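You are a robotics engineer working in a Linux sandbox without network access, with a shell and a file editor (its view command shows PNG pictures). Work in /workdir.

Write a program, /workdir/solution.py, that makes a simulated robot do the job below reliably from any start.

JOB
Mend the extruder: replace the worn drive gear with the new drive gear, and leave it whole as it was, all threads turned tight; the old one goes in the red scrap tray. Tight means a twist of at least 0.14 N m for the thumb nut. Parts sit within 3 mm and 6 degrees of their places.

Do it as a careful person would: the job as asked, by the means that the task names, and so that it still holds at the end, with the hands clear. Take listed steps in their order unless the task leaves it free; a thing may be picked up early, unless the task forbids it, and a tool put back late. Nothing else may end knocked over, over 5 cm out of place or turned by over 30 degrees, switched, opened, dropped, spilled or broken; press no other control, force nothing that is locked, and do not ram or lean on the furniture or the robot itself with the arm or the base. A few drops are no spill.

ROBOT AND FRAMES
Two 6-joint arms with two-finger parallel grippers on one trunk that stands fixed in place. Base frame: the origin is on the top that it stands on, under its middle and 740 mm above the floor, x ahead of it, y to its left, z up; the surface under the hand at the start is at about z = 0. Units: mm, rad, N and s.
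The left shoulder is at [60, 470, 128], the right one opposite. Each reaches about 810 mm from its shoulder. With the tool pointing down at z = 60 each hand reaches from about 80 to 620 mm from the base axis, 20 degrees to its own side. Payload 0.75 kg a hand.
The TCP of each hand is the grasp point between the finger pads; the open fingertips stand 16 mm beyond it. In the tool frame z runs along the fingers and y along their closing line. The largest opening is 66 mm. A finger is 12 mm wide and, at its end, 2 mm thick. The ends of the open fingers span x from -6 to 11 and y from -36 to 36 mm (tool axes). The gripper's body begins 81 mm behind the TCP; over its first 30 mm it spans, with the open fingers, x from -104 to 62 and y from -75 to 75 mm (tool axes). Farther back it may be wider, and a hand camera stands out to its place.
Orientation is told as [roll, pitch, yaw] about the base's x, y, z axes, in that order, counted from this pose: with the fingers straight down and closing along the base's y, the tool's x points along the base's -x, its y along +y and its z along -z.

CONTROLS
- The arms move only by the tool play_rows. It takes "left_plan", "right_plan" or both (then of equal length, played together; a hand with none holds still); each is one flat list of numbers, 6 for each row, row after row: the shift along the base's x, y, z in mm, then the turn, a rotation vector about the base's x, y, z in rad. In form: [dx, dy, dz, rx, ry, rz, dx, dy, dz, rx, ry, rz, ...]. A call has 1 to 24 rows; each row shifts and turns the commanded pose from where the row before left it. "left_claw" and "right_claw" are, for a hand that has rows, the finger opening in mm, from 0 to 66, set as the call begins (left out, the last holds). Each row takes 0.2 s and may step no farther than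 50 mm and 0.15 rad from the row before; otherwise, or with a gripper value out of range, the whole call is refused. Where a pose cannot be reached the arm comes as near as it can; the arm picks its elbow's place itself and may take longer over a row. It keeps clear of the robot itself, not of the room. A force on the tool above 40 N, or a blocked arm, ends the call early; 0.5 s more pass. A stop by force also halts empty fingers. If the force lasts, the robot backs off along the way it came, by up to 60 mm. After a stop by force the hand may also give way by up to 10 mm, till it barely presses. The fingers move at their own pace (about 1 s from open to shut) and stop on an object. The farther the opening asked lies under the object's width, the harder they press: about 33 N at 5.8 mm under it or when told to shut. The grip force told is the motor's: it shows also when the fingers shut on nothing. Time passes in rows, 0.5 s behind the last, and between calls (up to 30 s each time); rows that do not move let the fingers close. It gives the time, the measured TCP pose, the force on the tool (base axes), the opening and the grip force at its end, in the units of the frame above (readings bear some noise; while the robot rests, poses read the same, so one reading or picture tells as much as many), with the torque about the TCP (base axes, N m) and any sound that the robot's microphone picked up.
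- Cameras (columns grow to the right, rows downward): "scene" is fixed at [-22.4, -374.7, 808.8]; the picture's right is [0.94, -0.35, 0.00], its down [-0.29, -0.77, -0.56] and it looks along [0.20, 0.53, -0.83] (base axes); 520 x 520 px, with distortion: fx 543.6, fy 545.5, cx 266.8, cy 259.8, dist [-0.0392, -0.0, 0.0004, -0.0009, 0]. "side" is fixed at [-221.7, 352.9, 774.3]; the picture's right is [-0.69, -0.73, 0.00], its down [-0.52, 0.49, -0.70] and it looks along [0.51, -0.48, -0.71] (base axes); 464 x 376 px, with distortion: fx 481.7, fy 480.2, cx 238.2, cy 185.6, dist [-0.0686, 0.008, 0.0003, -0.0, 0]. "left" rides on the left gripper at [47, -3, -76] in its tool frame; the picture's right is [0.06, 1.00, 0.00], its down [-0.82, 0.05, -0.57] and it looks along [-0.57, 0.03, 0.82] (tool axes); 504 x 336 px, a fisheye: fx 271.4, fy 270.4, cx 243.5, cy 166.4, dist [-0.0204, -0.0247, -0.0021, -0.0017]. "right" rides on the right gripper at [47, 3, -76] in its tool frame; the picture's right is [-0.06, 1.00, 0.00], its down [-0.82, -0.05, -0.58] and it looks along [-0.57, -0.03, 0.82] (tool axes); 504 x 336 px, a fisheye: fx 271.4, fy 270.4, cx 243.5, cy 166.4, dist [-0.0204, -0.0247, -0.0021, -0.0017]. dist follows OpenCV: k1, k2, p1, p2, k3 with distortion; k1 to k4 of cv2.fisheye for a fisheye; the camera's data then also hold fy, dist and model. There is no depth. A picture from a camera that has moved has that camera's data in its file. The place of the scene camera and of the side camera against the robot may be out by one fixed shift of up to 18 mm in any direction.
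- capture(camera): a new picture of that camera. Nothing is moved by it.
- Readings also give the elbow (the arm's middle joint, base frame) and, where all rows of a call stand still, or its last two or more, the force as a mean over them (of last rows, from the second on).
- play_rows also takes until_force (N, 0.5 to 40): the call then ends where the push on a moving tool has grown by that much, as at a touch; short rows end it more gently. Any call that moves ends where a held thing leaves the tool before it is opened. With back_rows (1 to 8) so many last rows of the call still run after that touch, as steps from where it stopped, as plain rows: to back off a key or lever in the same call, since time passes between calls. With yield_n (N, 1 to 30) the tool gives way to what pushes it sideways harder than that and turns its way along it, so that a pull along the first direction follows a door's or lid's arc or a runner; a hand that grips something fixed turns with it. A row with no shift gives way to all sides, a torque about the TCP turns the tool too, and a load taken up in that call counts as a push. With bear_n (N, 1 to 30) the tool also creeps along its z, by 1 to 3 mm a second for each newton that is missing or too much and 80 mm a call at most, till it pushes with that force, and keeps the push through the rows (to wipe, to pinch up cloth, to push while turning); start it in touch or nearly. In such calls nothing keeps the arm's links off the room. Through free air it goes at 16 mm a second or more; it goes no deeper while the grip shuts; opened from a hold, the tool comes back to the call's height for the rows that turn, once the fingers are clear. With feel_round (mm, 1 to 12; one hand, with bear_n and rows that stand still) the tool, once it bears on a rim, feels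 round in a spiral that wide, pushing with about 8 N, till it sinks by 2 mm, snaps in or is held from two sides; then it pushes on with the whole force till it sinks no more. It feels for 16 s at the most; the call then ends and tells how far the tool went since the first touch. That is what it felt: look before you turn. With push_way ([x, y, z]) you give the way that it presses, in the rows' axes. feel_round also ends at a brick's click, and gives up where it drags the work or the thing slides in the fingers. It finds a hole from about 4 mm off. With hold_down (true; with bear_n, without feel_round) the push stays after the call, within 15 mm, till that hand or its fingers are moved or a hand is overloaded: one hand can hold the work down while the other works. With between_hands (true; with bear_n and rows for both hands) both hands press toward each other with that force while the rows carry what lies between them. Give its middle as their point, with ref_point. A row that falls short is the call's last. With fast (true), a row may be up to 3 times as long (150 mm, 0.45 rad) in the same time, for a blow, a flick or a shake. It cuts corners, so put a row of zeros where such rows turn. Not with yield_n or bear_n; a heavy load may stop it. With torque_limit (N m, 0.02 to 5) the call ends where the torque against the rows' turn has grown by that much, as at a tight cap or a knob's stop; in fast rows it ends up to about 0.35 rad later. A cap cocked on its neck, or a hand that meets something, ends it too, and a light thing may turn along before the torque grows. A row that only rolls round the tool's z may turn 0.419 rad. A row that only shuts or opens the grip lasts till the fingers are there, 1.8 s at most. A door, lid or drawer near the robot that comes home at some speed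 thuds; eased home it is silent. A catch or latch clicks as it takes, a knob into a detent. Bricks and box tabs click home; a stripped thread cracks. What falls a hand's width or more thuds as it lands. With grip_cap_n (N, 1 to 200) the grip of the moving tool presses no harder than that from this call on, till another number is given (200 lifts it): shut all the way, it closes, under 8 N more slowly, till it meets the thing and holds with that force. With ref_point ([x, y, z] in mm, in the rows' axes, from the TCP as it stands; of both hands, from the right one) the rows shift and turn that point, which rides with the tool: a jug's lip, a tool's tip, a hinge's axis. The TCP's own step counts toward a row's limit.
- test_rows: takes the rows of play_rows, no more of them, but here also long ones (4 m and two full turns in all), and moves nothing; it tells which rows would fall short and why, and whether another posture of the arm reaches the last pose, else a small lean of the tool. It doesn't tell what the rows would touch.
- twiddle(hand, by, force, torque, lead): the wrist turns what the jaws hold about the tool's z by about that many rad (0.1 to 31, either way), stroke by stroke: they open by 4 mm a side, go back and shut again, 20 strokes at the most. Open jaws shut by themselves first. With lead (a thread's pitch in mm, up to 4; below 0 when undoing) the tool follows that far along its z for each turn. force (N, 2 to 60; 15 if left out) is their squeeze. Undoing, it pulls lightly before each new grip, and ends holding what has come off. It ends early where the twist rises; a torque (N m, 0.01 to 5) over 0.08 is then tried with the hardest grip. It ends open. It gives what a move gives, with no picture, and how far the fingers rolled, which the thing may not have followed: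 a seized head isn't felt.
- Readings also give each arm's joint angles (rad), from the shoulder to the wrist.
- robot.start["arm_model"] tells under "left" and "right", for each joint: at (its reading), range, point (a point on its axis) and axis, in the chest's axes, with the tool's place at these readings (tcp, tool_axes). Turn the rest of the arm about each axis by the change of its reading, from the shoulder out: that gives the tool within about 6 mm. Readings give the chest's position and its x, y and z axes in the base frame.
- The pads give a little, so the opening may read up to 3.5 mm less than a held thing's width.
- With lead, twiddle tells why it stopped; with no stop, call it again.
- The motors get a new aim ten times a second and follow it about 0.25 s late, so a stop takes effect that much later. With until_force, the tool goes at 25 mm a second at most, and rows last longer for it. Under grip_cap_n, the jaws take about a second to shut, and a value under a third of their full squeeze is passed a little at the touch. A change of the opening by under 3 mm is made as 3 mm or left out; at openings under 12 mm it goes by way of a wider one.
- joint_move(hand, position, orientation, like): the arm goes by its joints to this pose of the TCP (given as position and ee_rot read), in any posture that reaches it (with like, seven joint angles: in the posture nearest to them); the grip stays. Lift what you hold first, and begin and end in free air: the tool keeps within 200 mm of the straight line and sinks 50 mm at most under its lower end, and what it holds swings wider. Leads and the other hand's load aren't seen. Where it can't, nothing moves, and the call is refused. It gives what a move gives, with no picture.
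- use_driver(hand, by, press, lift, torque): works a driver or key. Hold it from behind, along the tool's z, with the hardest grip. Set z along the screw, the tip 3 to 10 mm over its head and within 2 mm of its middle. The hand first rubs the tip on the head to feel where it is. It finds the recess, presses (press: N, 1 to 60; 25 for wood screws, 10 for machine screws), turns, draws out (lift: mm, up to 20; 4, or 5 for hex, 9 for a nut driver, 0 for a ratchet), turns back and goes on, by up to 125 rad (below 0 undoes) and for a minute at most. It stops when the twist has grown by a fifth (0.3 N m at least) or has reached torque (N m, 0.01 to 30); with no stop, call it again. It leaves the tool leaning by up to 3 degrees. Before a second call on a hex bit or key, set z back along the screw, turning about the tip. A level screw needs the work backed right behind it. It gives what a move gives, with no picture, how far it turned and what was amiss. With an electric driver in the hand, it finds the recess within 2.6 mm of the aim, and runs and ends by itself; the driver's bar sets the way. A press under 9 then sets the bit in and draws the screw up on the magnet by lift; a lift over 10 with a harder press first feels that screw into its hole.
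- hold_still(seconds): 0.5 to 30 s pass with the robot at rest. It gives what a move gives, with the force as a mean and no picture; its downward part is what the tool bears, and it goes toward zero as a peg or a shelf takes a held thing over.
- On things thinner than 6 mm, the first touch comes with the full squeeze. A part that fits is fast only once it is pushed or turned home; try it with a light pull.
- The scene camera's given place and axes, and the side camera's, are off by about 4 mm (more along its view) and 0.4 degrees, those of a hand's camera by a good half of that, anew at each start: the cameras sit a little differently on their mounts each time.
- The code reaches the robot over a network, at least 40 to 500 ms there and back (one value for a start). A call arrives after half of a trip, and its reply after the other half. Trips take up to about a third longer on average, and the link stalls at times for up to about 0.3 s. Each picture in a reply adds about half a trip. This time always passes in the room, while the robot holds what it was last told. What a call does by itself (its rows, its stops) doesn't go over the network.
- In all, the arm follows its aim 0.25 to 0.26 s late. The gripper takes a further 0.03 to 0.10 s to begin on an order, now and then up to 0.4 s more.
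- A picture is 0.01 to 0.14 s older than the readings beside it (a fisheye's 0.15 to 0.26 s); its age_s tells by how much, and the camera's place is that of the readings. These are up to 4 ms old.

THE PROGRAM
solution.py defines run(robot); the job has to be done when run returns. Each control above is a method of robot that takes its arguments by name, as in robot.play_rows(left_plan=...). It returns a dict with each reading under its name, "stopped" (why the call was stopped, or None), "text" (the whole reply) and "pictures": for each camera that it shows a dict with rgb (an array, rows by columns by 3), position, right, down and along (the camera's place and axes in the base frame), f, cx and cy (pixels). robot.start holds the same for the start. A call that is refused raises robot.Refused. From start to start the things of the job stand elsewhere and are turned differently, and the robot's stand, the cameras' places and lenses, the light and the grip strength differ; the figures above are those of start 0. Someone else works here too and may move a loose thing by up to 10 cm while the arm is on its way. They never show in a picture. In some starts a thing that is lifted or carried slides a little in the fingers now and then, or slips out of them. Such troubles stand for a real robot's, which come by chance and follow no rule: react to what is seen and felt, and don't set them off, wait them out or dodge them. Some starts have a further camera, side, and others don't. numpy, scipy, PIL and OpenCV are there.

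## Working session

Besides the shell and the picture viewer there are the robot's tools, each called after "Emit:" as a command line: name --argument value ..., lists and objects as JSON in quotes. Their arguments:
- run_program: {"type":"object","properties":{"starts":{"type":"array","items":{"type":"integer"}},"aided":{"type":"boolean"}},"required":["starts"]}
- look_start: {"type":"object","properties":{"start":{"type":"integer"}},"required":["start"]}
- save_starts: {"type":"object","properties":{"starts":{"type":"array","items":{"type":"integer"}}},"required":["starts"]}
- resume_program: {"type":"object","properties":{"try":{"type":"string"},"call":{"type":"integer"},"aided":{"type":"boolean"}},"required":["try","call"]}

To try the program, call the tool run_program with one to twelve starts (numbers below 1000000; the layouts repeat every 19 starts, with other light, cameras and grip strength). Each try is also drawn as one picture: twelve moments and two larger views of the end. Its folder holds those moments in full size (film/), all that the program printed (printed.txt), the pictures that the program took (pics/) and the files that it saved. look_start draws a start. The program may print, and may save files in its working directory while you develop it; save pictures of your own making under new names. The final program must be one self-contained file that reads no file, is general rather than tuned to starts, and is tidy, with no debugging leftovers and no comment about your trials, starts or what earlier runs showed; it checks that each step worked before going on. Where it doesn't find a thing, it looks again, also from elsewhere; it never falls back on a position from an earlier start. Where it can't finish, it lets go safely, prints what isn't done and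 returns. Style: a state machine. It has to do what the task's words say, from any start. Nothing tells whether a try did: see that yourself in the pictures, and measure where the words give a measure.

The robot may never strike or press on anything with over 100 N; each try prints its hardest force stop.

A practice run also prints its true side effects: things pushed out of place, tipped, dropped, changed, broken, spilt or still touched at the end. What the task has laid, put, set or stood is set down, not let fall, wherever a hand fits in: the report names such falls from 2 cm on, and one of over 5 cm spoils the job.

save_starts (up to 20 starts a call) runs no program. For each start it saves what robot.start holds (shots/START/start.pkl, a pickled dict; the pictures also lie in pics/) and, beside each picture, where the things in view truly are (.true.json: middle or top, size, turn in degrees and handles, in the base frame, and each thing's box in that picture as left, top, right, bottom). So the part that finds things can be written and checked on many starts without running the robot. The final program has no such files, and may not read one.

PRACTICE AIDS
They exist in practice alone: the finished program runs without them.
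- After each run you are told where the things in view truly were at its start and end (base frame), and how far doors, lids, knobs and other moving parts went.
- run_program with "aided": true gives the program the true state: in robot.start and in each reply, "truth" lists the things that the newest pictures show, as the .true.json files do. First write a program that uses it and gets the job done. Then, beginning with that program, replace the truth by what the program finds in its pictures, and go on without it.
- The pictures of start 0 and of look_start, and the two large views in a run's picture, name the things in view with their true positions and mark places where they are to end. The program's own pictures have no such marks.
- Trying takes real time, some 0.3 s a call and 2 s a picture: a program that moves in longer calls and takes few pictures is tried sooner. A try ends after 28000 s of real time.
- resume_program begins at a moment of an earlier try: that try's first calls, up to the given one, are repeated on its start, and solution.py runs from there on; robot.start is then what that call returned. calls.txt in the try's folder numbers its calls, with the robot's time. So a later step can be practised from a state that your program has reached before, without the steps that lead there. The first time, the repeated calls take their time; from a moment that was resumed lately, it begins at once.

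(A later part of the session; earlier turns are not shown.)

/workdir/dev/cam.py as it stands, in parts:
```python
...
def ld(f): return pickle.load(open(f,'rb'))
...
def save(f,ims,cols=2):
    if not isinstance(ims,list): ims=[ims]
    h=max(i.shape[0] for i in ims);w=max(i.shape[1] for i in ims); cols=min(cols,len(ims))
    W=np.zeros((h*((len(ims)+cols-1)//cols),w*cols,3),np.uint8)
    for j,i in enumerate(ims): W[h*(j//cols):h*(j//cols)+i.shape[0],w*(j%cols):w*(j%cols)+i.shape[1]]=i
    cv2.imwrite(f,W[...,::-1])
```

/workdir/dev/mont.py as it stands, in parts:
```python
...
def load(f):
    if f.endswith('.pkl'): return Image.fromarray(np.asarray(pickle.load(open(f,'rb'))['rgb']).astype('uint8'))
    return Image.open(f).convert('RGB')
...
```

```bash
cd /workdir; cat src/p20_things.py; cat src/p30_arm.py
```

```text
# ---------------------------------------------------------------- the things of the job

STUDS = ((20.0, -20.0), (-20.0, 20.0))
STUD_TIP = 95.0
CORNERS = [(x, y) for x in (-20, 20) for y in (-20, 20)]

FRAME = Shape(
    boxes=[("blue", -33.7, 33.7, -39.5, 39.5, 0, 2.7), ("blue", -11.7, 11.7, -61.9, 61.9, 0, 2.7),
           ("blue", -26.9, 26.9, -34.5, -21, 2.7, 18.7), ("blue", -26.9, 26.9, 21, 34.5, 2.7, 18.7),
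           ("cover", -21, 21, -21, 21, 2.7, 26), ("red", -26.9, 26.9, -27, 27, 26, 30.4),
           ("black", -25.9, 11, -25, -14, 30.4, 37), ("cover", 20, 70, -11, 11, 29, 48),
           ("cover", -48, -10, -12, -3, 33, 43)],
    rods=[("white", 0, y, 4.3, 2.7, 5.5) for y in (-52.2, 52.2)]
    + [("gold", x, y, 4, 30.4, 52) for x, y in STUDS] + [("cover", 0, -14, 7, 31, 47)]
    + [("white", x, y, 2, 52, STUD_TIP) for x, y in STUDS])

SHAPES = {
    "nut": Shape(rods=[("orange", 0, 0, 10.55, 3.3, 14.1), ("orange", 0, 0, 5, 0, 3.3)], marks=[("hole", 0, 0, 2.1, 14.1)]),
    "fan": Shape(boxes=[("black", -25, 25, -25, 25, 0.3, 11)],
                 marks=[("teal", 0, 0, 9.1, 11)] + [("hole", x, y, 2.55, 11) for x, y in CORNERS]),
    "spacer": Shape(rods=[("white", 0, 0, 6, 0, 11)], marks=[("hole", 0, 0, 2.4, 11)], spacing=0.8),
    "sink": Shape(boxes=[("white", -25.1, 25.1, -25.1, 25.1, 0.1, 12.1)], marks=[("hole", x, y, 2.4, 12.1) for x, y in CORNERS]),
    "worn": Shape(rods=[("black", 0, 0, 8, 0, 18)], spacing=0.8),
    "gear": Shape(rods=[("gold", 0, 0, 8, 0, 18)], marks=[("hole", 0, 0, 2.5, 18)], spacing=0.8),
}

BLADE = [(-1, -0.1, 15.2), (8.4, -0.1, 15.2), (9, 1.9, 14.9), (-1, 1.9, 14.9), (15.7, 17, -19.2), (-13, 17, -19.2),
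         (-24.9, 6.6, -50.5), (19, 5.2, -38), (-25, 28, -50), (20, 27, -42)]
KNUCKLE = [(x, y, z) for y in (7, 28.5) for x, z in ((20, -42), (26, -45.5), (27.5, -52), (25, -60), (20, -70),
                                                     (15, -80), (-25, -80), (-25, -50))]
FINGER_EDGES = [((-0.92, -0.1, 15.12), (8.33, -0.05, 15.19), 6, 0.15, 0.85),
                ((-24.9, 6.59, -50.53), (-0.92, -0.1, 15.12), 30, 0.15, 0.97),
                ((8.99, 1.92, 14.81), (15.69, 16.97, -19.2), 16, 0.08, 0.75)]


def finger_points(points, side, opening):
    return np.array(points, float) * (1, side, 1) + (0, side * opening / 2, 0)


class FingerOutline:
    """The edges of both fingers as the hand's camera sees them, in the tool's frame."""

    def __init__(self, opening):
        found = []
        for side in (1, -1):
            for a, b, count, first, last in FINGER_EDGES:
                a, b = finger_points([a, b], side, opening)
                share = np.linspace(first, last, count)[:, None]
                found.append(np.c_[a + (b - a) * share, np.tile(side * unit(b - a), (count, 1))])
        self.edges = np.vstack(found)
        self.weights = np.ones(len(self.edges))
        self.before, self.after = np.full(len(self.edges), "ground"), np.full(len(self.edges), "black")


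# ---------------------------------------------------------------- the arms

class Trouble(Exception):
    """A step did not work out."""


class Chain:
    """The kinematics of one arm."""

    JOINTS = [0, 1, 3, 4, 5, 6]

    def __init__(self, model, chest):
        self.zero = np.array(model["at"], float)[self.JOINTS]
        self.limits = np.array(model["range"], float)[self.JOINTS]
        self.points = place(chest, np.array(model["point"], float)[self.JOINTS])
        self.axes = unit(np.array(model["axis"], float)[self.JOINTS]) @ chest[:3, :3].T
        self.tool = chest @ pose(model["tcp"], nearest_rotation(np.array(model["tool_axes"], float).T))
        self.shoulder = self.points[1]

    def forward(self, angles):
        """The tool's pose and its Jacobian."""
        T, axes, points = np.eye(4), [], []
        turns = turn(self.axes * (angles - self.zero)[:, None])
        for axis, point, rotation in zip(self.axes, self.points, turns):
            axes.append(T[:3, :3] @ axis)
            points.append(place(T, point))
            T = T @ pose(point - rotation @ point, rotation)
        T = T @ self.tool
        return T, np.c_[np.cross(axes, T[:3, 3] - np.array(points)), axes].T

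    def solve(self, T, angles):
        """The joint angles for a pose, found from those given; None if it is out of reach."""
        angles = np.array(angles, float)
        for _ in range(60):
            now, jacobian = self.forward(angles)
            step = np.linalg.lstsq(jacobian, difference(T, now), rcond=None)[0]
            angles += step * min(1.0, 0.3 / max(np.abs(step[:5]).max(), 1e-9))
            angles[:5] = np.clip(angles[:5], self.limits[:5, 0] + 0.02, self.limits[:5, 1] - 0.02)
            if np.abs(step).max() < 1e-6:
                angles[5] = wrap(angles[5])
                return angles
        return None


class Gauge:
    """A Kalman filter for the extruder's place (x, y, yaw) and for each arm's errors:
    six joint offsets, the play in each joint, and a shift."""

    SLOTS = {"left": np.arange(3, 18), "right": np.arange(18, 33)}
    OFFSETS = np.array([1.2, 0.9, 1.2, 2.5, 2.2, 3.0]) * DEG
    PLAY = np.array([3.0, 2.0, 2.0, 3.0, 3.0, 8.0]) * 1e-3

    def __init__(self):
        self.state = np.zeros(33)
        self.spread = np.diag(np.r_[15, 15, 3 * DEG, np.tile(np.r_[self.OFFSETS, self.PLAY, 1.5, 1.5, 1.5], 2)] ** 2)

    def site(self, state=None):
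        x, y, yaw = (self.state if state is None else state)[:3]
        return pose((x, y, 0), yaw_turn(yaw))

    def errors(self, side, state=None):
        own = (self.state if state is None else state)[self.SLOTS[side]]
        return own[:6] + own[6:12], own[12:]

    def joints_moved(self, side, change):
        slots = self.SLOTS[side][6:12]
        kept = np.ones(33)
        kept[slots] = np.exp(-np.abs(change) / 0.02)
        self.state *= kept
        self.spread *= np.outer(kept, kept)
        self.spread[slots, slots] += (1 - kept[slots] ** 2) * self.PLAY ** 2

    def update(self, slopes, before, after, change):
        """Takes in a measurement that has shifted a predicted quantity and narrowed its covariance."""
        gain = self.spread @ slopes.T @ np.linalg.inv(before)
        self.state += gain @ change
        self.spread -= gain @ (before - after) @ gain.T


class Hand:
    """One arm with its gripper and camera. Poses are true ones: the readings, put right by the gauge."""

    ROLL_LIMIT = 2.9

    def __init__(self, robot, side, gauge):
        self.robot, self.side, self.gauge = robot, side, gauge
        start = robot.start
        chest = pose(start["chest position"], nearest_rotation(np.array(start["chest axes"], float).T))
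        self.chain = Chain(start["arm_model"][side], chest)
        self.angles = np.array(start[side + "_joint angles"], float)[Chain.JOINTS]
        self.note(start)
        self.aim, self.command, self.in_step = self.angles.copy(), self.read_pose, False
        self.lag = np.array([[-6, -30, -20, -4, -8, -6], [5, 2, 3, 3, 3, 6]]) * 1e-3
        self.told_mount = inverse(self.read_pose) @ View(start["pictures"][side]).told
        self.mount = self.told_mount
        self.load = None
        slopes = np.zeros((3, 33))
        slopes[:, Gauge.SLOTS[side][:6]] = self.chain.forward(self.angles)[1][:3]
        before = slopes @ gauge.spread @ slopes.T
        gauge.update(slopes, before, np.linalg.inv(np.linalg.inv(before) + np.eye(3) / 25), np.zeros(3))

    # -- readings

    def note(self, reply):
        side = self.side
        rotation = Rotation.from_euler("xyz", reply[side + "_ee_rot"]).as_matrix() @ TOOL_DOWN
        self.read_pose = pose(reply[side + "_position"], rotation)
        self.joint_reading = [float(a) for a in reply[side + "_joint angles"]]
        self.opening, self.squeeze = reply[side + "_opening"], reply[side + "_finger_force"]
        self.force, self.moment = np.array(reply[side + "_contact_force"]), np.array(reply[side + "_moment"])
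        self.stopped, self.text = reply["stopped"], reply["text"]
        self.take_angles(self.read_pose, np.array(self.joint_reading)[Chain.JOINTS])

    def take_angles(self, read_pose, near):
        angles = self.chain.solve(read_pose, near)
        angles = near if angles is None else angles
        self.gauge.joints_moved(self.side, angles - self.angles)
        self.angles = angles

    def tool(self, state=None):
        offsets, shift = self.gauge.errors(self.side, state)
        return pose(shift) @ self.chain.forward(self.angles + offsets)[0]

    def angles_for(self, T):
        offsets, shift = self.gauge.errors(self.side)
        angles = self.chain.solve(pose(-shift) @ T, self.angles)
        if angles is None:
            return None
        angles -= offsets
        angles[5] = wrap(angles[5])
        return angles

    def reaches(self, T, roll_limit=ROLL_LIMIT):
        angles = self.angles_for(T)
        return angles is not None and abs(angles[5]) < roll_limit and angles[2] > self.chain.limits[2, 0] + 0.2

    # -- motion

    def play(self, commands, opening=None, **options):
        """Sends the commanded poses as rows."""
        for first in range(0, len(commands), 24):
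            rows = []
            for command in commands[first:first + 24]:
                rows += [float(v) for v in difference(command, self.command)]
                self.command = command
            arguments = dict(options, **{self.side + "_plan": rows})
            if opening is not None:
                arguments[self.side + "_claw"] = float(opening)
            self.note(self.robot.play_rows(**arguments))
            if self.stopped:
                self.restart_from_reading()
                return

    def restart_from_reading(self):
        """After a stop the robot's command lies where the tool has got to."""
        self.aim, self.command, self.in_step = self.angles.copy(), self.read_pose, False

    def get_in_step(self):
        """Pins the robot's command, which rows only change, to a known pose. For free air only."""
        if not self.in_step:
            euler = Rotation.from_matrix(self.command[:3, :3] @ TOOL_DOWN).as_euler("xyz")
            self.note(self.robot.joint_move(hand=self.side, position=[float(v) for v in self.command[:3, 3]],
                                            orientation=[float(v) for v in euler], like=self.joint_reading))
            self.in_step = True

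    def stretch(self, first, last, pace):
        """Commanded poses along a straight, eased line between two sets of joint angles."""
        roll = last[5] - first[5]
        start = self.chain.forward(first)[0]
        way = difference(self.chain.forward(np.r_[last[:5], first[5]])[0], start)
        count = int(np.ceil(1.57 * max(np.linalg.norm(way[:3]) / pace, (np.linalg.norm(way[3:]) + abs(roll)) / 0.14, 0.1)))
        shares = (1 - np.cos(np.pi * np.arange(1, count + 1) / count)) / 2
        return [moved(start, way * s) @ pose(rotation=yaw_turn(roll * s)) for s in shares]

    def move(self, *targets, pace=40, free=True, opening=None, **options):
        """Goes through the targets, leading each joint by the lag that its friction causes.
        A free move is one that is to touch nothing: the lags are learnt from it."""
        commands, angles, aim = [], self.angles, self.aim
        for target in targets:
            goal = self.angles_for(target)
            if goal is None:
                raise Trouble("a pose is out of the %s arm's reach" % self.side)
            way = np.sign(goal - angles) * (np.abs(goal - angles) > 1.5e-3)
            lag = np.where(way > 0, self.lag[1], np.where(way < 0, self.lag[0], aim - angles))
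            commands += self.stretch(aim, goal + lag, pace)
            angles, aim = goal, goal + lag
        self.aim = aim
        self.play(commands, opening, **options)
        if free and self.stopped:
            raise Trouble("the %s arm was stopped: %s" % (self.side, self.stopped))
        if free:
            miss = np.clip(angles - self.angles, -0.012, 0.012)
            self.lag += 0.6 * miss * np.array([way < 0, way > 0])
            self.lag[1] = np.maximum(self.lag[1], self.lag[0])

    def miss(self, target):
        return difference(target, self.tool())

    def settle(self, target, across=0.7, along=1.2, tilt=0.7 * DEG, tries=5):
        """Repeats small moves until the readings agree with the target."""
        for _ in range(tries):
            miss = self.miss(target)
            if np.hypot(*miss[:2]) < across and abs(miss[2]) < along and np.linalg.norm(miss[3:]) < tilt:
                return True
            self.move(target, pace=3)
        return False

    def roll(self, angle, **options):
        """Turns the last joint alone."""
        count = int(np.ceil(abs(angle) / options.pop("pace", 0.4)))
        start = self.command
        self.aim = self.aim + np.r_[np.zeros(5), angle]
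        self.play([start @ pose(rotation=yaw_turn(angle * (i + 1) / count)) for i in range(count)], **options)

    def grip(self, opening):
        self.play([self.command], opening)

    # -- sight

    def look(self):
        view = View(self.robot.capture(camera=self.side)["pictures"][self.side])
        self.take_angles(view.told @ inverse(self.told_mount), self.angles)
        return view

    def camera(self, state=None):
        return self.tool(state) @ self.mount

    def finger_covers(self):
        return [(Hull(finger_points(corners, side, self.opening)), inverse(self.mount))
                for side in (1, -1) for corners in (BLADE, KNUCKLE)]

    def find_mount(self):
        """Measures where the camera sits against the fingers."""
        told = inverse(self.told_mount)
        fit = refine(self.look(), FingerOutline(self.opening), told, told, doubt(2, 0.2, np.eye(3)),
                     (16, 12, 8, 5, 3, 2, 2), self.told_mount[:3, 3])
        if fit.agreement > 0.5:
            self.mount = inverse(fit.seen)
        return fit.agreement > 0.5

    def sight_extruder(self, view, shape, covers, reach=8, needed=0.45):
        """Fits the extruder in a view from this hand and, if it agrees, corrects the gauge."""
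        gauge, pivot = self.gauge, pose((0, 0, 50))

        def seen(state):
            return inverse(self.camera(state)) @ gauge.site(state) @ pivot

        expected, slopes = seen(gauge.state), np.zeros((6, 33))
        for i in np.r_[0:3, Gauge.SLOTS[self.side]]:
            slopes[:, i] = difference(seen(gauge.state + 1e-5 * np.eye(33)[i]), expected) / 1e-5
        before = slopes @ gauge.spread @ slopes.T + np.linalg.inv(doubt(0.15, 0.08, np.eye(3)))
        fit = fit_shape(view, shape, expected @ inverse(pivot), np.linalg.inv(before), reach, covers, pivot[:3, 3])
        if fit.agreement > needed:
            after = np.linalg.inv(np.linalg.inv(before) + 0.3 * fit.information)
            gauge.update(slopes, before, after, difference(fit.seen @ pivot, expected))
        return fit.agreement > needed
```

```bash
cd /workdir; cat /tmp/x1.py; cat dev/z_dev.py; cat dev/build.sh; cat dev/lib.py; cat dev/show.py
```

```text
def down(position, yaw):
    return pose(position, yaw_turn(yaw) @ TOOL_DOWN)
SEAT={'gear':31,'worn':31,'sink':52,'spacer':64,'fan':75,'nut':86}
def run(robot):
    T={t['name']:t for t in robot.start['truth']}
    c=np.array(T['cooling fan']['centre']); G=Gauge(); G.state[:2]=c[:2]+[5,-6]
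    H={s:Hand(robot,s,G) for s in('left','right')}
    for s,h in H.items():
        h.get_in_step(); h.move(down((250,330 if s=='left' else -330,240),0)); say('mount',h.find_mount(),h.mount[:3,3])
    h=H['right' if c[1]<0 else 'left']; sg=1 if h.side=='left' else -1; yaw=-sg*np.pi/2
    parts={'worn':('worn',0,0),'sink':('sink',0,0),'s0':('spacer',*STUDS[0]),'s1':('spacer',*STUDS[1]),'fan':('fan',0,0),'n0':('nut',*STUDS[0]),'n1':('nut',*STUDS[1])}
    def shape():
        S=FRAME
        for k,x,y in parts.values(): S=S+SHAPES[k].shifted(x,y,SEAT[k])
        return S
    held=[]
    def sight(reach=8):
        v=h.look(); ok=h.sight_extruder(v,shape(),h.finger_covers()+held,reach); return v
    def at(p,y=yaw): return G.site()@down(p,y)
    h.move(at((0,sg*40,200))); sight(40); h.move(at((0,0,140))); sight(20); say('gauge',G.state[:3],G.errors(h.side))
    spots=[(x,sg*y) for y in (230,300) for x in (130,190,250)]
    def park(z,w):
        x,y=spots.pop(0); p=h.tool()[:3,3]
        h.move(down((x,y,p[2]),yaw),down((x,y,z+12),yaw)); v=h.look(); keep(v)
        h.move(down((x,y,z-6),yaw),pace=4,free=False); t=h.tool(); h.move(t,free=False); h.grip(w); h.move(down((x,y,z+35),yaw)); keep(h.look()); h.move(down((x,y,150),yaw))
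    for n in('n0','n1'):
        _,x,y=parts[n]; h.move(at((x,y,130)),opening=34); sight(); h.move(at((x,y,110)),pace=8); h.settle(at((x,y,105))); sight(); rise=0
        for k in range(20):
            h.roll(2.7-h.angles[5]); sight(); tgt=h.tool(); tgt=pose(place(G.site(),(x,y,105+rise)),turn(np.cross(tgt[:3,2],-UP))@tgt[:3,:3]); h.settle(tgt,across=1,tries=2)
            h.grip(0); z0=h.tool()[2,3]
            h.roll(-5.4); t=h.tool(); h.move(pose((0,0,8))@t,pace=4,free=False); up=h.tool()[2,3]-z0; say('STROKE',k,'up %.1f'%up)
            if up>4.5: break
            h.move(t,free=False); h.grip(34); rise+=.6
        del parts[n]
        h.move(pose((0,0,25))@h.tool(),pace=8,free=False); v=sight(); park(19,34); h.move(at((0,0,140))); sight()
    for n,z,w,yw,zz in(('fan',91.5,66,yaw,16.5),('s0',81,30,yaw,17),('s1',81,30,yaw,17),('sink',69,66,yaw,17)):
        _,x,y=parts[n]; h.move(at((x,y,130),yw),opening=w); sight(); h.move(at((x,y,z+12),yw),pace=8); sight(); h.move(at((x,y,z),yw),pace=4); h.settle(at((x,y,z),yw)); sight()
        h.grip(0); sight(); del parts[n]
        for dz in (10,20,35,55): h.move(at((x,y,z+dz),yw),pace=4,free=False); keep(h.look())
        park(zz,w); h.move(at((0,0,150))); sight()
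    for yw in(0,-.8,-1.57,-2.36,-3.1,.8):
        h.move(at((0,0,125),sg*yw),opening=66); sight()
    h.move(at((0,0,150)))
    for yw in(-1.57,-.8):
        h.move(G.site()@pose(yaw_turn(sg*yw)@(-60,0,110),yaw_turn(sg*yw)@turn((0,-.5,0))@TOOL_DOWN)); sight()
    h.move(at((0,0,150)))


# ---------------------------------------------------------------- development hooks (not in the final file)
import pickle, time, inspect, os
np.set_printoptions(suppress=True, linewidth=220, precision=2)
_LOG = open('log.txt', 'w') if os.environ.get('NOLOG') is None else open('/dev/null', 'w')
_N = {'call': 0, 'pic': 0, 'fit': 0, 't': 0}
def say(*a): print('[%d %.0f]' % (_N['call'], _N['t']), *a, file=_LOG, flush=True)
def six(d): return np.r_[d[:3], d[3:] / DEG]
class Spy:
    def __init__(s, r): s.r = r; s.start = r.start; s.Refused = r.Refused; s.truth = None
    def __getattr__(s, n):
        f = getattr(s.r, n)
        def g(**k):
            rep = f(**k); _N['call'] += 1; _N['t'] = rep.get('t', _N['t'])
            if n == 'capture':
                _N['pic'] += 1; s.truth = rep.get('truth')
                for p in rep['pictures'].values(): p['id'] = _N['call']; p['truth'] = s.truth
            if rep.get('stopped'): say('STOPPED', rep['stopped'])
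            for line in rep.get('text', '').split('\n'):
                if any(w in line for w in ('sound', 'heard', 'click', 'thud', 'crack', 'short', 'slid')): say('TEXT', line[:200])
            return rep
        return g
_vi = View.__init__
def _vinit(s, p):
    _vi(s, p); s.picture = p; s.saved = False
View.__init__ = _vinit
def keep(view):
    if not view.saved:
        p = dict(view.picture); p['rgb'] = cv2.imencode('.png', np.asarray(p['rgb'], np.uint8))[1]
        pickle.dump(p, open('v%04d.pkl' % p.get('id', 0), 'wb')); view.saved = True
_fs = fit_shape
def fit_shape(view, shape, expected, prior, reach=0, covers=(), pivot=(0, 0, 0), tries=2):
    fit = _fs(view, shape, expected, prior, reach, covers, pivot, tries); keep(view); _N['fit'] += 1
    name = ([k for k, v in SHAPES.items() if v is shape] + ['frame' if len(shape.boxes) > 6 else 'other'])[0]
    sh = lambda s: ('S', s.boxes, s.rods, s.marks, s.spacing) if isinstance(s, Shape) else ('H', s.planes)
    pickle.dump((view.picture.get('id', 0), name, sh(shape), expected, prior, reach, [(sh(c), w) for c, w in covers], pivot, fit.seen, fit.agreement), open('fits.pkl', 'ab'))
    say('  fit', _N['fit'], name, 'ag %.2f n %d' % (fit.agreement, fit.count), 'moved', six(difference(fit.seen @ pose(pivot), expected @ pose(pivot))).round(1))
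    return fit
_mv = Hand.move
def _move(s, *t, **k):
    _mv(s, *t, **k); say('  move', s.side[0], inspect.stack()[1].function, t[-1][:3, 3].round(1), 'miss', six(s.miss(t[-1])).round(1), 'F', s.force, 'op', s.opening)
Hand.move = _move
_gr = Hand.grip
def _grip(s, o):
    _gr(s, o); say('  grip', o, '->', s.opening, s.squeeze, 'F', s.force)
Hand.grip = _grip
_ro = Hand.roll
def _roll(s, a, **k):
    q = s.angles[5]; _ro(s, a, **k); say('  roll %.2f got %.2f' % (a, s.angles[5] - q), k, 'at', s.tool()[:3, 3].round(1), 'F', s.force, 'M', s.moment, 'op', s.opening)
Hand.roll = _roll
_run = run
def run(robot):
    _run(Spy(robot))
#!/bin/bash
# build.sh [dev|final] [extra file]
cd /workdir
if [ "$1" = final ]; then cat src/p[0-9]*.py > solution.py; else cat src/p[0-9]*.py $2 dev/z_dev.py > solution.py; fi
NOLOG=1 python3 -c "import solution" && wc -l solution.py
import sys,glob,pickle,os
sys.path.insert(0,'/workdir/dev')
from cam import zoom,save,ld,rot_of
_src=''.join(open(f).read() for f in sorted(glob.glob('/workdir/src/p[0-9]*.py')))
open('/tmp/_all.py','w').write(_src)
exec(compile(_src,'/tmp/_all.py','exec'),globals())
np.set_printoptions(suppress=True,linewidth=200,precision=2)
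def overlay(view,items,box=None,s=3,gamma=.8):
    """items: (shape,seen,covers)"""
    marks=[];allp=[]
    for it in items:
        o=Outline(view,*it) if not isinstance(it[0],Outline) else it[0]
        if len(o.edges)==0: continue
        px,n=pixel_normals(view,it[1],o.edges); off,tr=match_edges(view,o,px,n,2)
        good=(np.abs(off)<1)&(tr>.25)
        marks+=[(px[good],(0,255,0),.8),(px[~good],(255,0,255),.8)]; allp.append(px)
    if box is None:
        a=np.vstack(allp) if allp else np.array([[0,0],[view.width,view.height]]); box=(max(0,int(a[:,0].min())-15),max(0,int(a[:,1].min())-15),min(view.width,int(a[:,0].max())+15),min(view.height,int(a[:,1].max())+15))
    return zoom({'rgb':(255*(view.rgb/255)**gamma).astype('uint8')},box,s,marks)
def unshape(s):
    if s[0]=='S': return Shape(*s[1:])
    h=Hull.__new__(Hull); h.planes=s[1]; return h
def getview(d,i):
    p=ld(f'{d}/v{i:04d}.pkl'); p['rgb']=cv2.imdecode(p['rgb'],1); v=View(p); v.picture=p; return v
def getfits(d):
    F=[];f=open(d+'/fits.pkl','rb')
    while True:
        try: F.append(pickle.load(f))
        except EOFError: break
    return [dict(id=a[0],name=a[1],shape=unshape(a[2]),expected=a[3],prior=a[4],reach=a[5],covers=[(unshape(c),w) for c,w in a[6]],pivot=a[7],seen=a[8],ag=a[9]) for a in F]
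"""show.py rundir fit numbers... : overlays of logged fits"""
from lib import *
d=sys.argv[1] if '/' in sys.argv[1] else glob.glob('/workdir/runs/'+sys.argv[1]+'*')[0]
F=getfits(d); ims=[]; S=int(os.environ.get('S',460))
for a in sys.argv[2:]:
    fs=[F[int(n)-1] for n in a.split('+')]; v=getview(d,fs[0]['id'])
    im=overlay(v,[(f['shape'],f['seen'],f['covers']) for f in fs],s=4,box=(120,0,390,230) if os.environ.get('W') else None)
    if v.fisheye: im=im[::-1,::-1]
    k=S/max(im.shape[:2]); im=cv2.resize(np.ascontiguousarray(im),None,fx=k,fy=k,interpolation=cv2.INTER_AREA if k<1 else cv2.INTER_CUBIC)
    cv2.putText(im,'%s %s %.2f'%(a,fs[0]['name'],fs[0]['ag']),(3,14),0,.5,(255,255,255),1); ims.append(im)
save('/tmp/v.png',ims,int(os.environ.get('C',4)))
```

```bash
cd /workdir; cat shots/0/pics/000_scene.true.json | head -80; ls shots/0 shots/0/pics runs/009_start0 | head -40; cat dev/cam.py; sed -n 1,60p runs/009_start0/log.txt
```

```text
{"time_s": 0.0, "things": [{"name": "new drive gear", "centre": [245.0, 106.0, 9.0], "size": [16.0, 16.0, 18.0], "yaw": -60.0, "tilt": 0, "foot_top_z": [0.0, 18.0], "box": [309, 258, 319, 272]}, {"name": "heat sink", "centre": [155.0, -20.0, 58.0], "size": [50.0, 50.0, 12.0], "yaw": -90.0, "tilt": 0, "foot_top_z": [52.0, 64.0], "box": [275, 311, 317, 348]}, {"name": "spacer", "centre": [175.0, -40.0, 69.0], "size": [12.0, 12.0, 11.0], "yaw": -90.0, "tilt": 0, "foot_top_z": [64.0, 75.0], "box": [310, 332, 317, 336]}, {"name": "spacer", "centre": [135.0, 0.0, 69.0], "size": [12.0, 12.0, 11.0], "yaw": -90.0, "tilt": 0, "foot_top_z": [64.0, 75.0]}, {"name": "cooling fan", "centre": [155.0, -20.0, 80.0], "size": [50.0, 50.0, 11.0], "yaw": -90.0, "tilt": 0, "foot_top_z": [75.0, 86.0], "box": [276, 300, 317, 342]}, {"name": "thumb nut",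 "centre": [175.0, -40.0, 93.0], "size": [22.0, 22.0, 14.0], "yaw": -90.0, "tilt": 0, "foot_top_z": [86.0, 100.0], "box": [307, 315, 322, 332]}, {"name": "thumb nut", "centre": [135.0, 0.0, 93.0], "size": [22.0, 22.0, 14.0], "yaw": -90.0, "tilt": 0, "foot_top_z": [86.0, 100.0], "box": [272, 301, 287, 317]}, {"name": "red scrap tray", "top": [246.0, -87.0, 4.0], "size": [88.0, 68.0], "yaw": -38.0}, {"name": "extruder leaflet", "centre": [452.0, 64.0, 133.0], "size": [420.0, 193.0, 265.0], "yaw": -84.0, "tilt": 0, "foot_top_z": [0.0, 265.0], "box": [323, 81, 508, 370]}, {"name": "scrap tray", "centre": [246.0, -87.0, 14.0], "size": [100.0, 80.0, 28.0], "yaw": -38.0, "tilt": 0, "foot_top_z": [0.0, 28.0], "box": [328, 325, 400, 390]}, {"name": "oil can", "centre": [550.0, -320.0, 93.0], "size": [186.0, 78.0, 186.0], "yaw": -70.0, "tilt": 0, "foot_top_z": [0.0, 186.0], "handles": [[581.0, -406.0, 60.0]]}]}runs/009_start0:
calls.txt
film
film.png
fits.pkl
log.txt
pics
printed.txt
solution.py
v0008.pkl
v0010.pkl
v0012.pkl
v0019.pkl
v0021.pkl
v0028.pkl
v0037.pkl
v0046.pkl
v0055.pkl
v0064.pkl
v0073.pkl
v0082.pkl
v0088.pkl
v0091.pkl
v0096.pkl
v0099.pkl
v0101.pkl
v0106.pkl
v0108.pkl
v0116.pkl
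v0124.pkl
v0132.pkl
v0140.pkl
v0149.pkl
v0158.pkl
v0167.pkl
v0174.pkl
v0177.pkl
v0182.pkl
v0185.pkl
v0187.pkl
import numpy as np, pickle, cv2
from scipy.spatial.transform import Rotation as Rot
R0=np.diag([-1.,1.,-1.])
def rot_of(e): return Rot.from_euler('xyz',e).as_matrix()@R0
def T_of(R,p):
    T=np.eye(4); T[:3,:3]=R; T[:3,3]=p; return T
def camT(p):
    R=np.c_[p['right'],p['down'],p['along']]; u,_,v=np.linalg.svd(R); return T_of(u@v,p['position'])
def proj(p,X):
    X=np.atleast_2d(X); k=p['dist']
    if p['model']=='fisheye':
        r=np.hypot(X[:,0],X[:,1])+1e-12; th=np.arctan2(r,X[:,2]); t2=th*th
        d=th*(1+t2*(k[0]+t2*(k[1]+t2*(k[2]+t2*k[3]))))/r
        return np.c_[p['f']*X[:,0]*d+p['cx'],p['fy']*X[:,1]*d+p['cy']]
    x=X[:,0]/X[:,2];y=X[:,1]/X[:,2];r2=x*x+y*y;s=1+r2*(k[0]+r2*(k[1]+r2*k[4]))
    return np.c_[p['f']*(x*s+2*k[2]*x*y+k[3]*(r2+2*x*x))+p['cx'],p['fy']*(y*s+k[2]*(r2+2*y*y)+2*k[3]*x*y)+p['cy']]
def rays(p,uv):
    uv=np.atleast_2d(np.array(uv,float)); K=np.array([[p['f'],0,p['cx']],[0,p['fy'],p['cy']],[0,0,1]])
    if p['model']=='fisheye': n=cv2.fisheye.undistortPoints(uv[:,None],K,np.array(p['dist'],float))[:,0]
    else: n=cv2.undistortPoints(uv[:,None],K,np.array(p['dist'],float))[:,0]
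    r=np.c_[n,np.ones(len(n))]; return r/np.linalg.norm(r,axis=1)[:,None]
def ap(T,X): return np.asarray(X)@T[:3,:3].T+T[:3,3]
def inv(T): return T_of(T[:3,:3].T,-T[:3,:3].T@T[:3,3])
def ld(f): return pickle.load(open(f,'rb'))
def zoom(p,box,s,marks=(),grid=10):
    """enlarged crop with pixel grid ticks (unrotated)"""
    x0,y0,x1,y1=box
    im=cv2.resize(np.ascontiguousarray(p['rgb'][y0:y1,x0:x1]),None,fx=s,fy=s,interpolation=cv2.INTER_CUBIC)
    for x in range((x0+grid-1)//grid*grid,x1,grid):
        X=int((x-x0+.5)*s); cv2.line(im,(X,0),(X,6),(255,255,0),1); 
        if x%(2*grid)==0: cv2.putText(im,str(x),(X-12,18),0,.4,(255,255,0),1)
    for y in range((y0+grid-1)//grid*grid,y1,grid):
        Y=int((y-y0+.5)*s); cv2.line(im,(0,Y),(6,Y),(255,255,0),1)
        if y%(2*grid)==0: cv2.putText(im,str(y),(8,Y+4),0,.4,(255,255,0),1)
    for m in marks:
        for u,v in m[0]:
            if np.isfinite(u+v): cv2.circle(im,(int((u-x0+.5)*s*16-8),int((v-y0+.5)*s*16-8)),int(16*m[2]) if len(m)>2 else 32,m[1],-1,cv2.LINE_AA,4)
    return im
def save(f,ims,cols=2):
    if not isinstance(ims,list): ims=[ims]
    h=max(i.shape[0] for i in ims);w=max(i.shape[1] for i in ims); cols=min(cols,len(ims))
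    W=np.zeros((h*((len(ims)+cols-1)//cols),w*cols,3),np.uint8)
    for j,i in enumerate(ims): W[h*(j//cols):h*(j//cols)+i.shape[0],w*(j%cols):w*(j%cols)+i.shape[1]]=i
    cv2.imwrite(f,W[...,::-1])
[2 4]   move l run [250. 330. 240.] miss [ -0.2   0.1  -2.4   1.    0.8 -30.6] F [ 0.9 -1.9  1.6] op 65.9
[3 4] mount True [ 46.17  -4.87 -79.37]
[5 8]   move r run [ 250. -330.  240.] miss [ 2.5 -1.1 -4.  -0.6  0.8 -0. ] F [2.3 2.1 0.7] op 65.9
[6 8] mount True [ 47.06   2.33 -74.64]
[7 13]   move r run [160. -66. 200.] miss [-2.  -2.7  1.6  0.2  0.3 -0.4] F [-0.5 -3.8 -1.8] op 65.9
[8 13]   fit 1 frame ag 0.86 n 1139 moved [13.2  4.8  1.6 -0.5  1.8  1.2]
[9 15]   move r run [155.1 -22.9 140. ] miss [ 1.1  1.   2.3  0.2 -0.1  0. ] F [-0.5 -3.6 -1.5] op 65.9
[10 15]   fit 2 frame ag 0.85 n 963 moved [-0.2  0.6  0.1  0.   0.2 -0. ]
[10 15] gauge [155.59 -22.17   0.  ] (array([ 0.01,  0.  ,  0.  , -0.04, -0.  ,  0.02]), array([ 0.04, -0.04, -0.03]))
[11 18]   move r run [175.6 -42.1 130. ] miss [-3.   0.5  5.3  0.5 -0.3  0.2] F [1.3 3.6 0.5] op 33.9
[12 18]   fit 3 frame ag 0.82 n 995 moved [ 0.2 -0.2  0.2  0.1 -0.   0.1]
[13 20]   move r run [175.6 -42.1 110. ] miss [-0.4  2.   1.1  0.3 -0.1  0.2] F [0.  1.  0.8] op 33.9
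[14 22]   move r settle [175.6 -42.1 105. ] miss [ 0.2  1.   2.2  0.2 -0.1  0.1] F [0.4 1.3 0.8] op 33.9
[15 23]   move r settle [175.6 -42.1 105. ] miss [ 0.4  1.2  0.6  0.5 -0.1 -0.3] F [-0.6 -3.  -0.6] op 33.9
[16 25]   move r settle [175.6 -42.1 105. ] miss [ 0.6 -0.9 -1.2 -0.  -0.1 -0.2] F [-0.1 -0.7 -1.8] op 33.9
[17 27]   move r settle [175.6 -42.1 105. ] miss [ 0.3 -0.4 -1.7 -0.5  0.2  0.2] F [1.1 4.1 0.1] op 33.9
[18 29]   move r settle [175.6 -42.1 105. ] miss [ 1.4  0.9 -1.1 -0.1 -0.1 -0.4] F [ 0.1 -2.8 -0.1] op 33.9
[19 29]   fit 4 frame ag 0.79 n 999 moved [ 0.1  0.2 -0.1 -0.   0.   0. ]
[20 32]   roll 2.99 got 2.98 {} at [175.  -41.5 105. ] F [-0.2 -3.  -0.4] M [0.05 0.01 0.05] op 33.9
[21 32]   fit 5 frame ag 0.81 n 521 moved [-1.  -0.7 -0.7  0.1  0.1 -0.1]
[22 34]   grip 0 -> 20.3 33.2 F [-0.4 -0.9  0.6]
[23 38]   roll -5.40 got -5.38 {} at [176.9 -41.6 105.4] F [-0.9 -1.5  0.8] M [-0.09 -0.02 -0.03] op 20.0
[24 40]   move r run [176.9 -41.6 113.4] miss [ 0.1 -0.1  7.9  0.3 -0.1 -1.1] F [  0.7   2.2 -22.9] op 20.0
[24 40] STROKE 0 up 0.6
[25 41]   move r run [176.9 -41.6 105.4] miss [ 0.1 -0.1 -0.2  0.  -0.  -0.5] F [0.8 2.8 0.1] op 20.0
[26 43]   grip 34 -> 33.9 0.1 F [ 1.1  2.2 -0.6]
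[27 46]   roll 5.39 got 5.38 {} at [176.3 -42.  107.1] F [ 1.   2.6 -0.1] M [-0.03 -0.02  0.06] op 33.9
[28 46]   fit 6 frame ag 0.78 n 567 moved [-0.3 -0.2 -0.5  0.1 -0.   0.1]
[29 49]   move r settle [175.4 -42.  105.6] miss [-1.3 -0.6  0.1 -0.2  0.1 -0.1] F [ 0.  -0.2 -0.3] op 33.9
[30 50]   move r settle [175.4 -42.  105.6] miss [-1.2  0.2  1.4 -0.1  0.   0.1] F [0.4 1.4 1. ] op 33.9
[31 52]   grip 0 -> 19.5 33.1 F [-1.2  0.1  0.7]
[32 55]   roll -5.40 got -5.39 {} at [176.2 -42.6 104.7] F [-0.1 -1.8  3.7] M [ 0.04 -0.06 -0.08] op 19.4
[33 58]   move r run [176.2 -42.6 112.7] miss [ 0.  -0.1  7.7 -0.  -0.  -0.4] F [  2.8   5.3 -22.6] op 19.4
[33 58] STROKE 1 up 0.9
[34 59]   move r run [176.2 -42.6 104.7] miss [ 0.  -0.1 -0.3  0.1 -0.1 -0.4] F [  1.5   4.2 -19. ] op 19.4
[35 60]   grip 34 -> 34.4 0.0 F [-0.1  0.3 -1.8]
[36 64]   roll 5.38 got 5.37 {} at [175.  -41.9 117.4] F [-0.5  0.5 -1.1] M [ 0.05 -0.03 -0.01] op 34.4
[37 64]   fit 7 frame ag 0.77 n 534 moved [-0.1 -0.3 -0.5  0.1 -0.   0.1]
[38 68]   move r settle [175.3 -42.  106.2] miss [ 0.3  1.1  4.2  0.5 -0.  -0. ] F [ 0.6 -2.2 -0.7] op 34.4
[39 70]   move r settle [175.3 -42.  106.2] miss [-1.3  0.1 -0.7  0.  -0.2  0.2] F [ 0.3 -0.1 -2.6] op 34.4
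[40 72]   grip 0 -> 19.5 32.8 F [-0.8  1.3 -0.5]
[41 76]   roll -5.40 got -5.39 {} at [176.1 -42.5 108.9] F [-0.6  1.6  0.7] M [-0.18  0.01 -0.01] op 19.5
[42 77]   move r run [176.1 -42.5 116.9] miss [ 0.  -0.   7.9 -0.1  0.1 -0.3] F [  0.7   6.3 -19.3] op 19.4
[42 77] STROKE 2 up 0.9
[43 78]   move r run [176.1 -42.5 108.9] miss [ 0.  -0.  -0.1 -0.  -0.  -0. ] F [ -0.5  -1.8 -14.7] op 19.4
[44 80]   grip 34 -> 34.4 0.2 F [-0.1 -0.6 -1.3]
[45 83]   roll 5.39 got 5.38 {} at [177.4 -37.6 120.2] F [0.4 0.6 0.1] M [-0.02 -0.01  0.02] op 34.4
[46 83]   fit 8 frame ag 0.79 n 660 moved [-0.3 -0.5 -0.3  0.1  0.  -0. ]
[47 88]   move r settle [175.3 -42.  106.8] miss [-0.5 -2.  -2.2 -0.8  0.1  0.2] F [0.2 0.6 1.8] op 34.4
[48 89]   move r settle [175.3 -42.  106.8] miss [-0.4 -1.1  0.1 -0.3 -0.   0.1] F [1.3 0.6 1.2] op 34.4
[49 90]   grip 0 -> 19.8 32.9 F [-0.1  1.4  3.9]
[50 94]   roll -5.40 got -5.38 {} at [177.  -41.5 107.2] F [0.8 0.1 4.1] M [-0.05 -0.22 -0.03] op 19.8
[51 97]   move r run [177.  -41.5 115.2] miss [ 0.1 -0.   7.8  0.1 -0.1 -0.5] F [  1.8   5.8 -21.8] op 19.8
[51 97] STROKE 3 up 0.9
[52 98]   move r run [177.  -41.5 107.2] miss [ 0.1 -0.  -0.2  0.1 -0.1  0.1] F [ 3.3  4.4 -3.9] op 19.8
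[53 99]   grip 34 -> 33.8 0.1 F [ 1.   2.6 -0.7]
[54 103]   roll 5.39 got 5.38 {} at [174.6 -41.2 112.9] F [ 1.4  4.2 -0.2] M [-0.02  0.03  0.02] op 33.8
[55 103]   fit 9 frame ag 0.75 n 542 moved [-0.5 -0.4 -0.2  0.1 -0.   0. ]
[56 106]   move r settle [175.2 -42.  107.4] miss [ 0.5  1.   0.3  0.2 -0.1 -0.1] F [-0.2 -0.1  1.5] op 33.8
[57 108]   move r settle [175.2 -42.  107.4] miss [-0.9  0.1  2.3  0.2 -0.1  0. ] F [-0.3 -2.2 -0.2] op 33.8
```

View /workdir/start0/pics/000_scene.png

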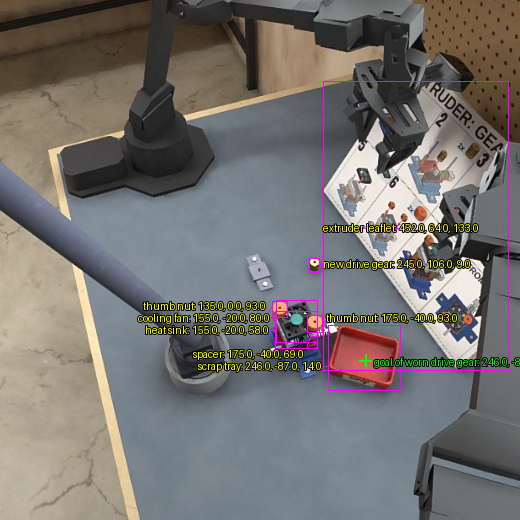

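```bash
cd /workdir; cat > /tmp/lay.py <<'E'
import json,glob
for s in range(19):
    T={}
    for t in (s,s+19):
      for f in glob.glob(f'shots/{t}/pics/*.true.json'):
        for th in json.load(open(f))['things']: T.setdefault(th['name'],th)
    g=lambda n:(T[n].get('centre') or T[n].get('top'))[:2]+[T[n].get('yaw')] if n in T else None
    print(s,'ex',g('cooling fan'),'gear',g('new drive gear'),'tray',g('scrap tray'),'leaf',g('extruder leaflet'),[(n,g(n),T[n]['size'][:2]) for n in T if n not in('cooling fan','new drive gear','scrap tray','extruder leaflet','heat sink','spacer','thumb nut','red scrap tray')])
E
python3 /tmp/lay.py | sed 's/\.0//g'; python3 - <<'E'
import sys; sys.path.insert(0,'/workdir/dev')
from cam import *
ims=[]
for s in range(19):
    p=ld(f'/workdir/shots/{s}/start.pkl')['pictures']['scene']
    im=cv2.resize(np.ascontiguousarray(p['rgb']),(300,300),interpolation=cv2.INTER_AREA); cv2.putText(im,str(s),(3,20),0,.7,(255,255,0),2); ims.append(im)
save('/tmp/v.png',ims,5)
E
```

```text
0 ex [155, -20, -90] gear [245, 106, -60] tray [246, -87, -38] leaf [452, 64, -84] [('oil can', [550, -320, -70], [186, 78])]
1 ex [255, 30, -90] gear [339, 45, -137] tray [134, -49, -120] leaf [509, 111, -80] [('oil can', [650, -270, -70], [186, 78])]
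2 ex [255, -20, -90] gear [98, -105, -117] tray [368, -98, -103] leaf [543, 37, -87] [('oil can', [650, -320, -70], [186, 78])]
3 ex [155, 80, -90] gear [304, 50, 67] tray None leaf [473, 110, -82] [('spider abdomen', [174, -694, 0], [82, 48]), ('long spider leg', [182, -764, 0], [117, 11]), ('pen pot', [550, -674, -90], [80, 80]), ('oil can', [550, -220, -70], [186, 78])]
4 ex [205, 80, -90] gear [307, 186, -137] tray [236, -62, 145] leaf [487, 99, -91] [('worn drive gear', [205, 80, -90], [16, 16]), ('spider abdomen', [224, -694, 0], [82, 48]), ('long spider leg', [232, -764, 0], [117, 11]), ('short spider leg', [223, -809, 0], [99, 11]), ('oil can', [600, -220, -70], [186, 78])]
5 ex [205, 30, -90] gear [279, 162, 2] tray [284, -148, -78] leaf [481, 114, -89] [('oil can', [600, -270, -70], [186, 78])]
6 ex [205, 30, -90] gear [103, 137, 8] tray [185, -152, 38] leaf [483, 133, -91] [('oil can', [600, -270, -70], [186, 78])]
7 ex [255, 80, -90] gear [92, 84, -18] tray [158, -23, -99] leaf [469, 183, -107] [('worn drive gear', [255, 80, -90], [16, 16])]
8 ex [155, 30, -90] gear [86, 7, 165] tray [199, -203, -94] leaf [412, 94, -92] [('oil can', [550, -270, -70], [186, 78])]
9 ex [255, -70, -90] gear [323, -27, -42] tray [136, -236, -110] leaf [496, 20, -84] [('worn drive gear', [255, -70, -90], [16, 16]), ('oil can', [650, -370, -70], [186, 78])]
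10 ex [255, 80, -90] gear [230, 148, -119] tray [161, -100, -96] leaf [584, 113, -82] [('oil can', [650, -220, -70], [186, 78])]
11 ex [255, -20, -90] gear [170, 69, -173] tray [360, 13, 50] leaf [577, 48, -84] [('oil can', [650, -320, -70], [186, 78])]
12 ex [205, -20, -90] gear [122, -79, 0] tray [100, -168, -104] leaf [459, 97, -107] [('oil can', [600, -320, -70], [186, 78])]
13 ex [155, -20, -90] gear [199, -121, -27] tray [135, -243, -70] leaf [430, 69, -98] [('oil can', [550, -320, -70], [186, 78])]
14 ex [255, 80, -90] gear [124, 147, -146] tray [316, -153, -107] leaf [458, 172, -97] [('oil can', [650, -220, -70], [186, 78])]
15 ex [255, 30, -90] gear [344, 153, 80] tray [342, -106, -117] leaf [560, 62, -82] [('oil can', [650, -270, -70], [186, 78])]
16 ex [255, -20, -90] gear [325, 180, -139] tray [235, -164, 60] leaf [491, 24, -83] []
17 ex [255, 80, -90] gear [152, 47, 113] tray [213, -47, 66] leaf [583, 117, -90] [('oil can', [650, -220, -70], [186, 78])]
18 ex [155, 80, -90] gear [230, 28, -5] tray [141, -121, -149] leaf [404, 203, -91] [('oil can', [550, -220, -70], [186, 78])]
```

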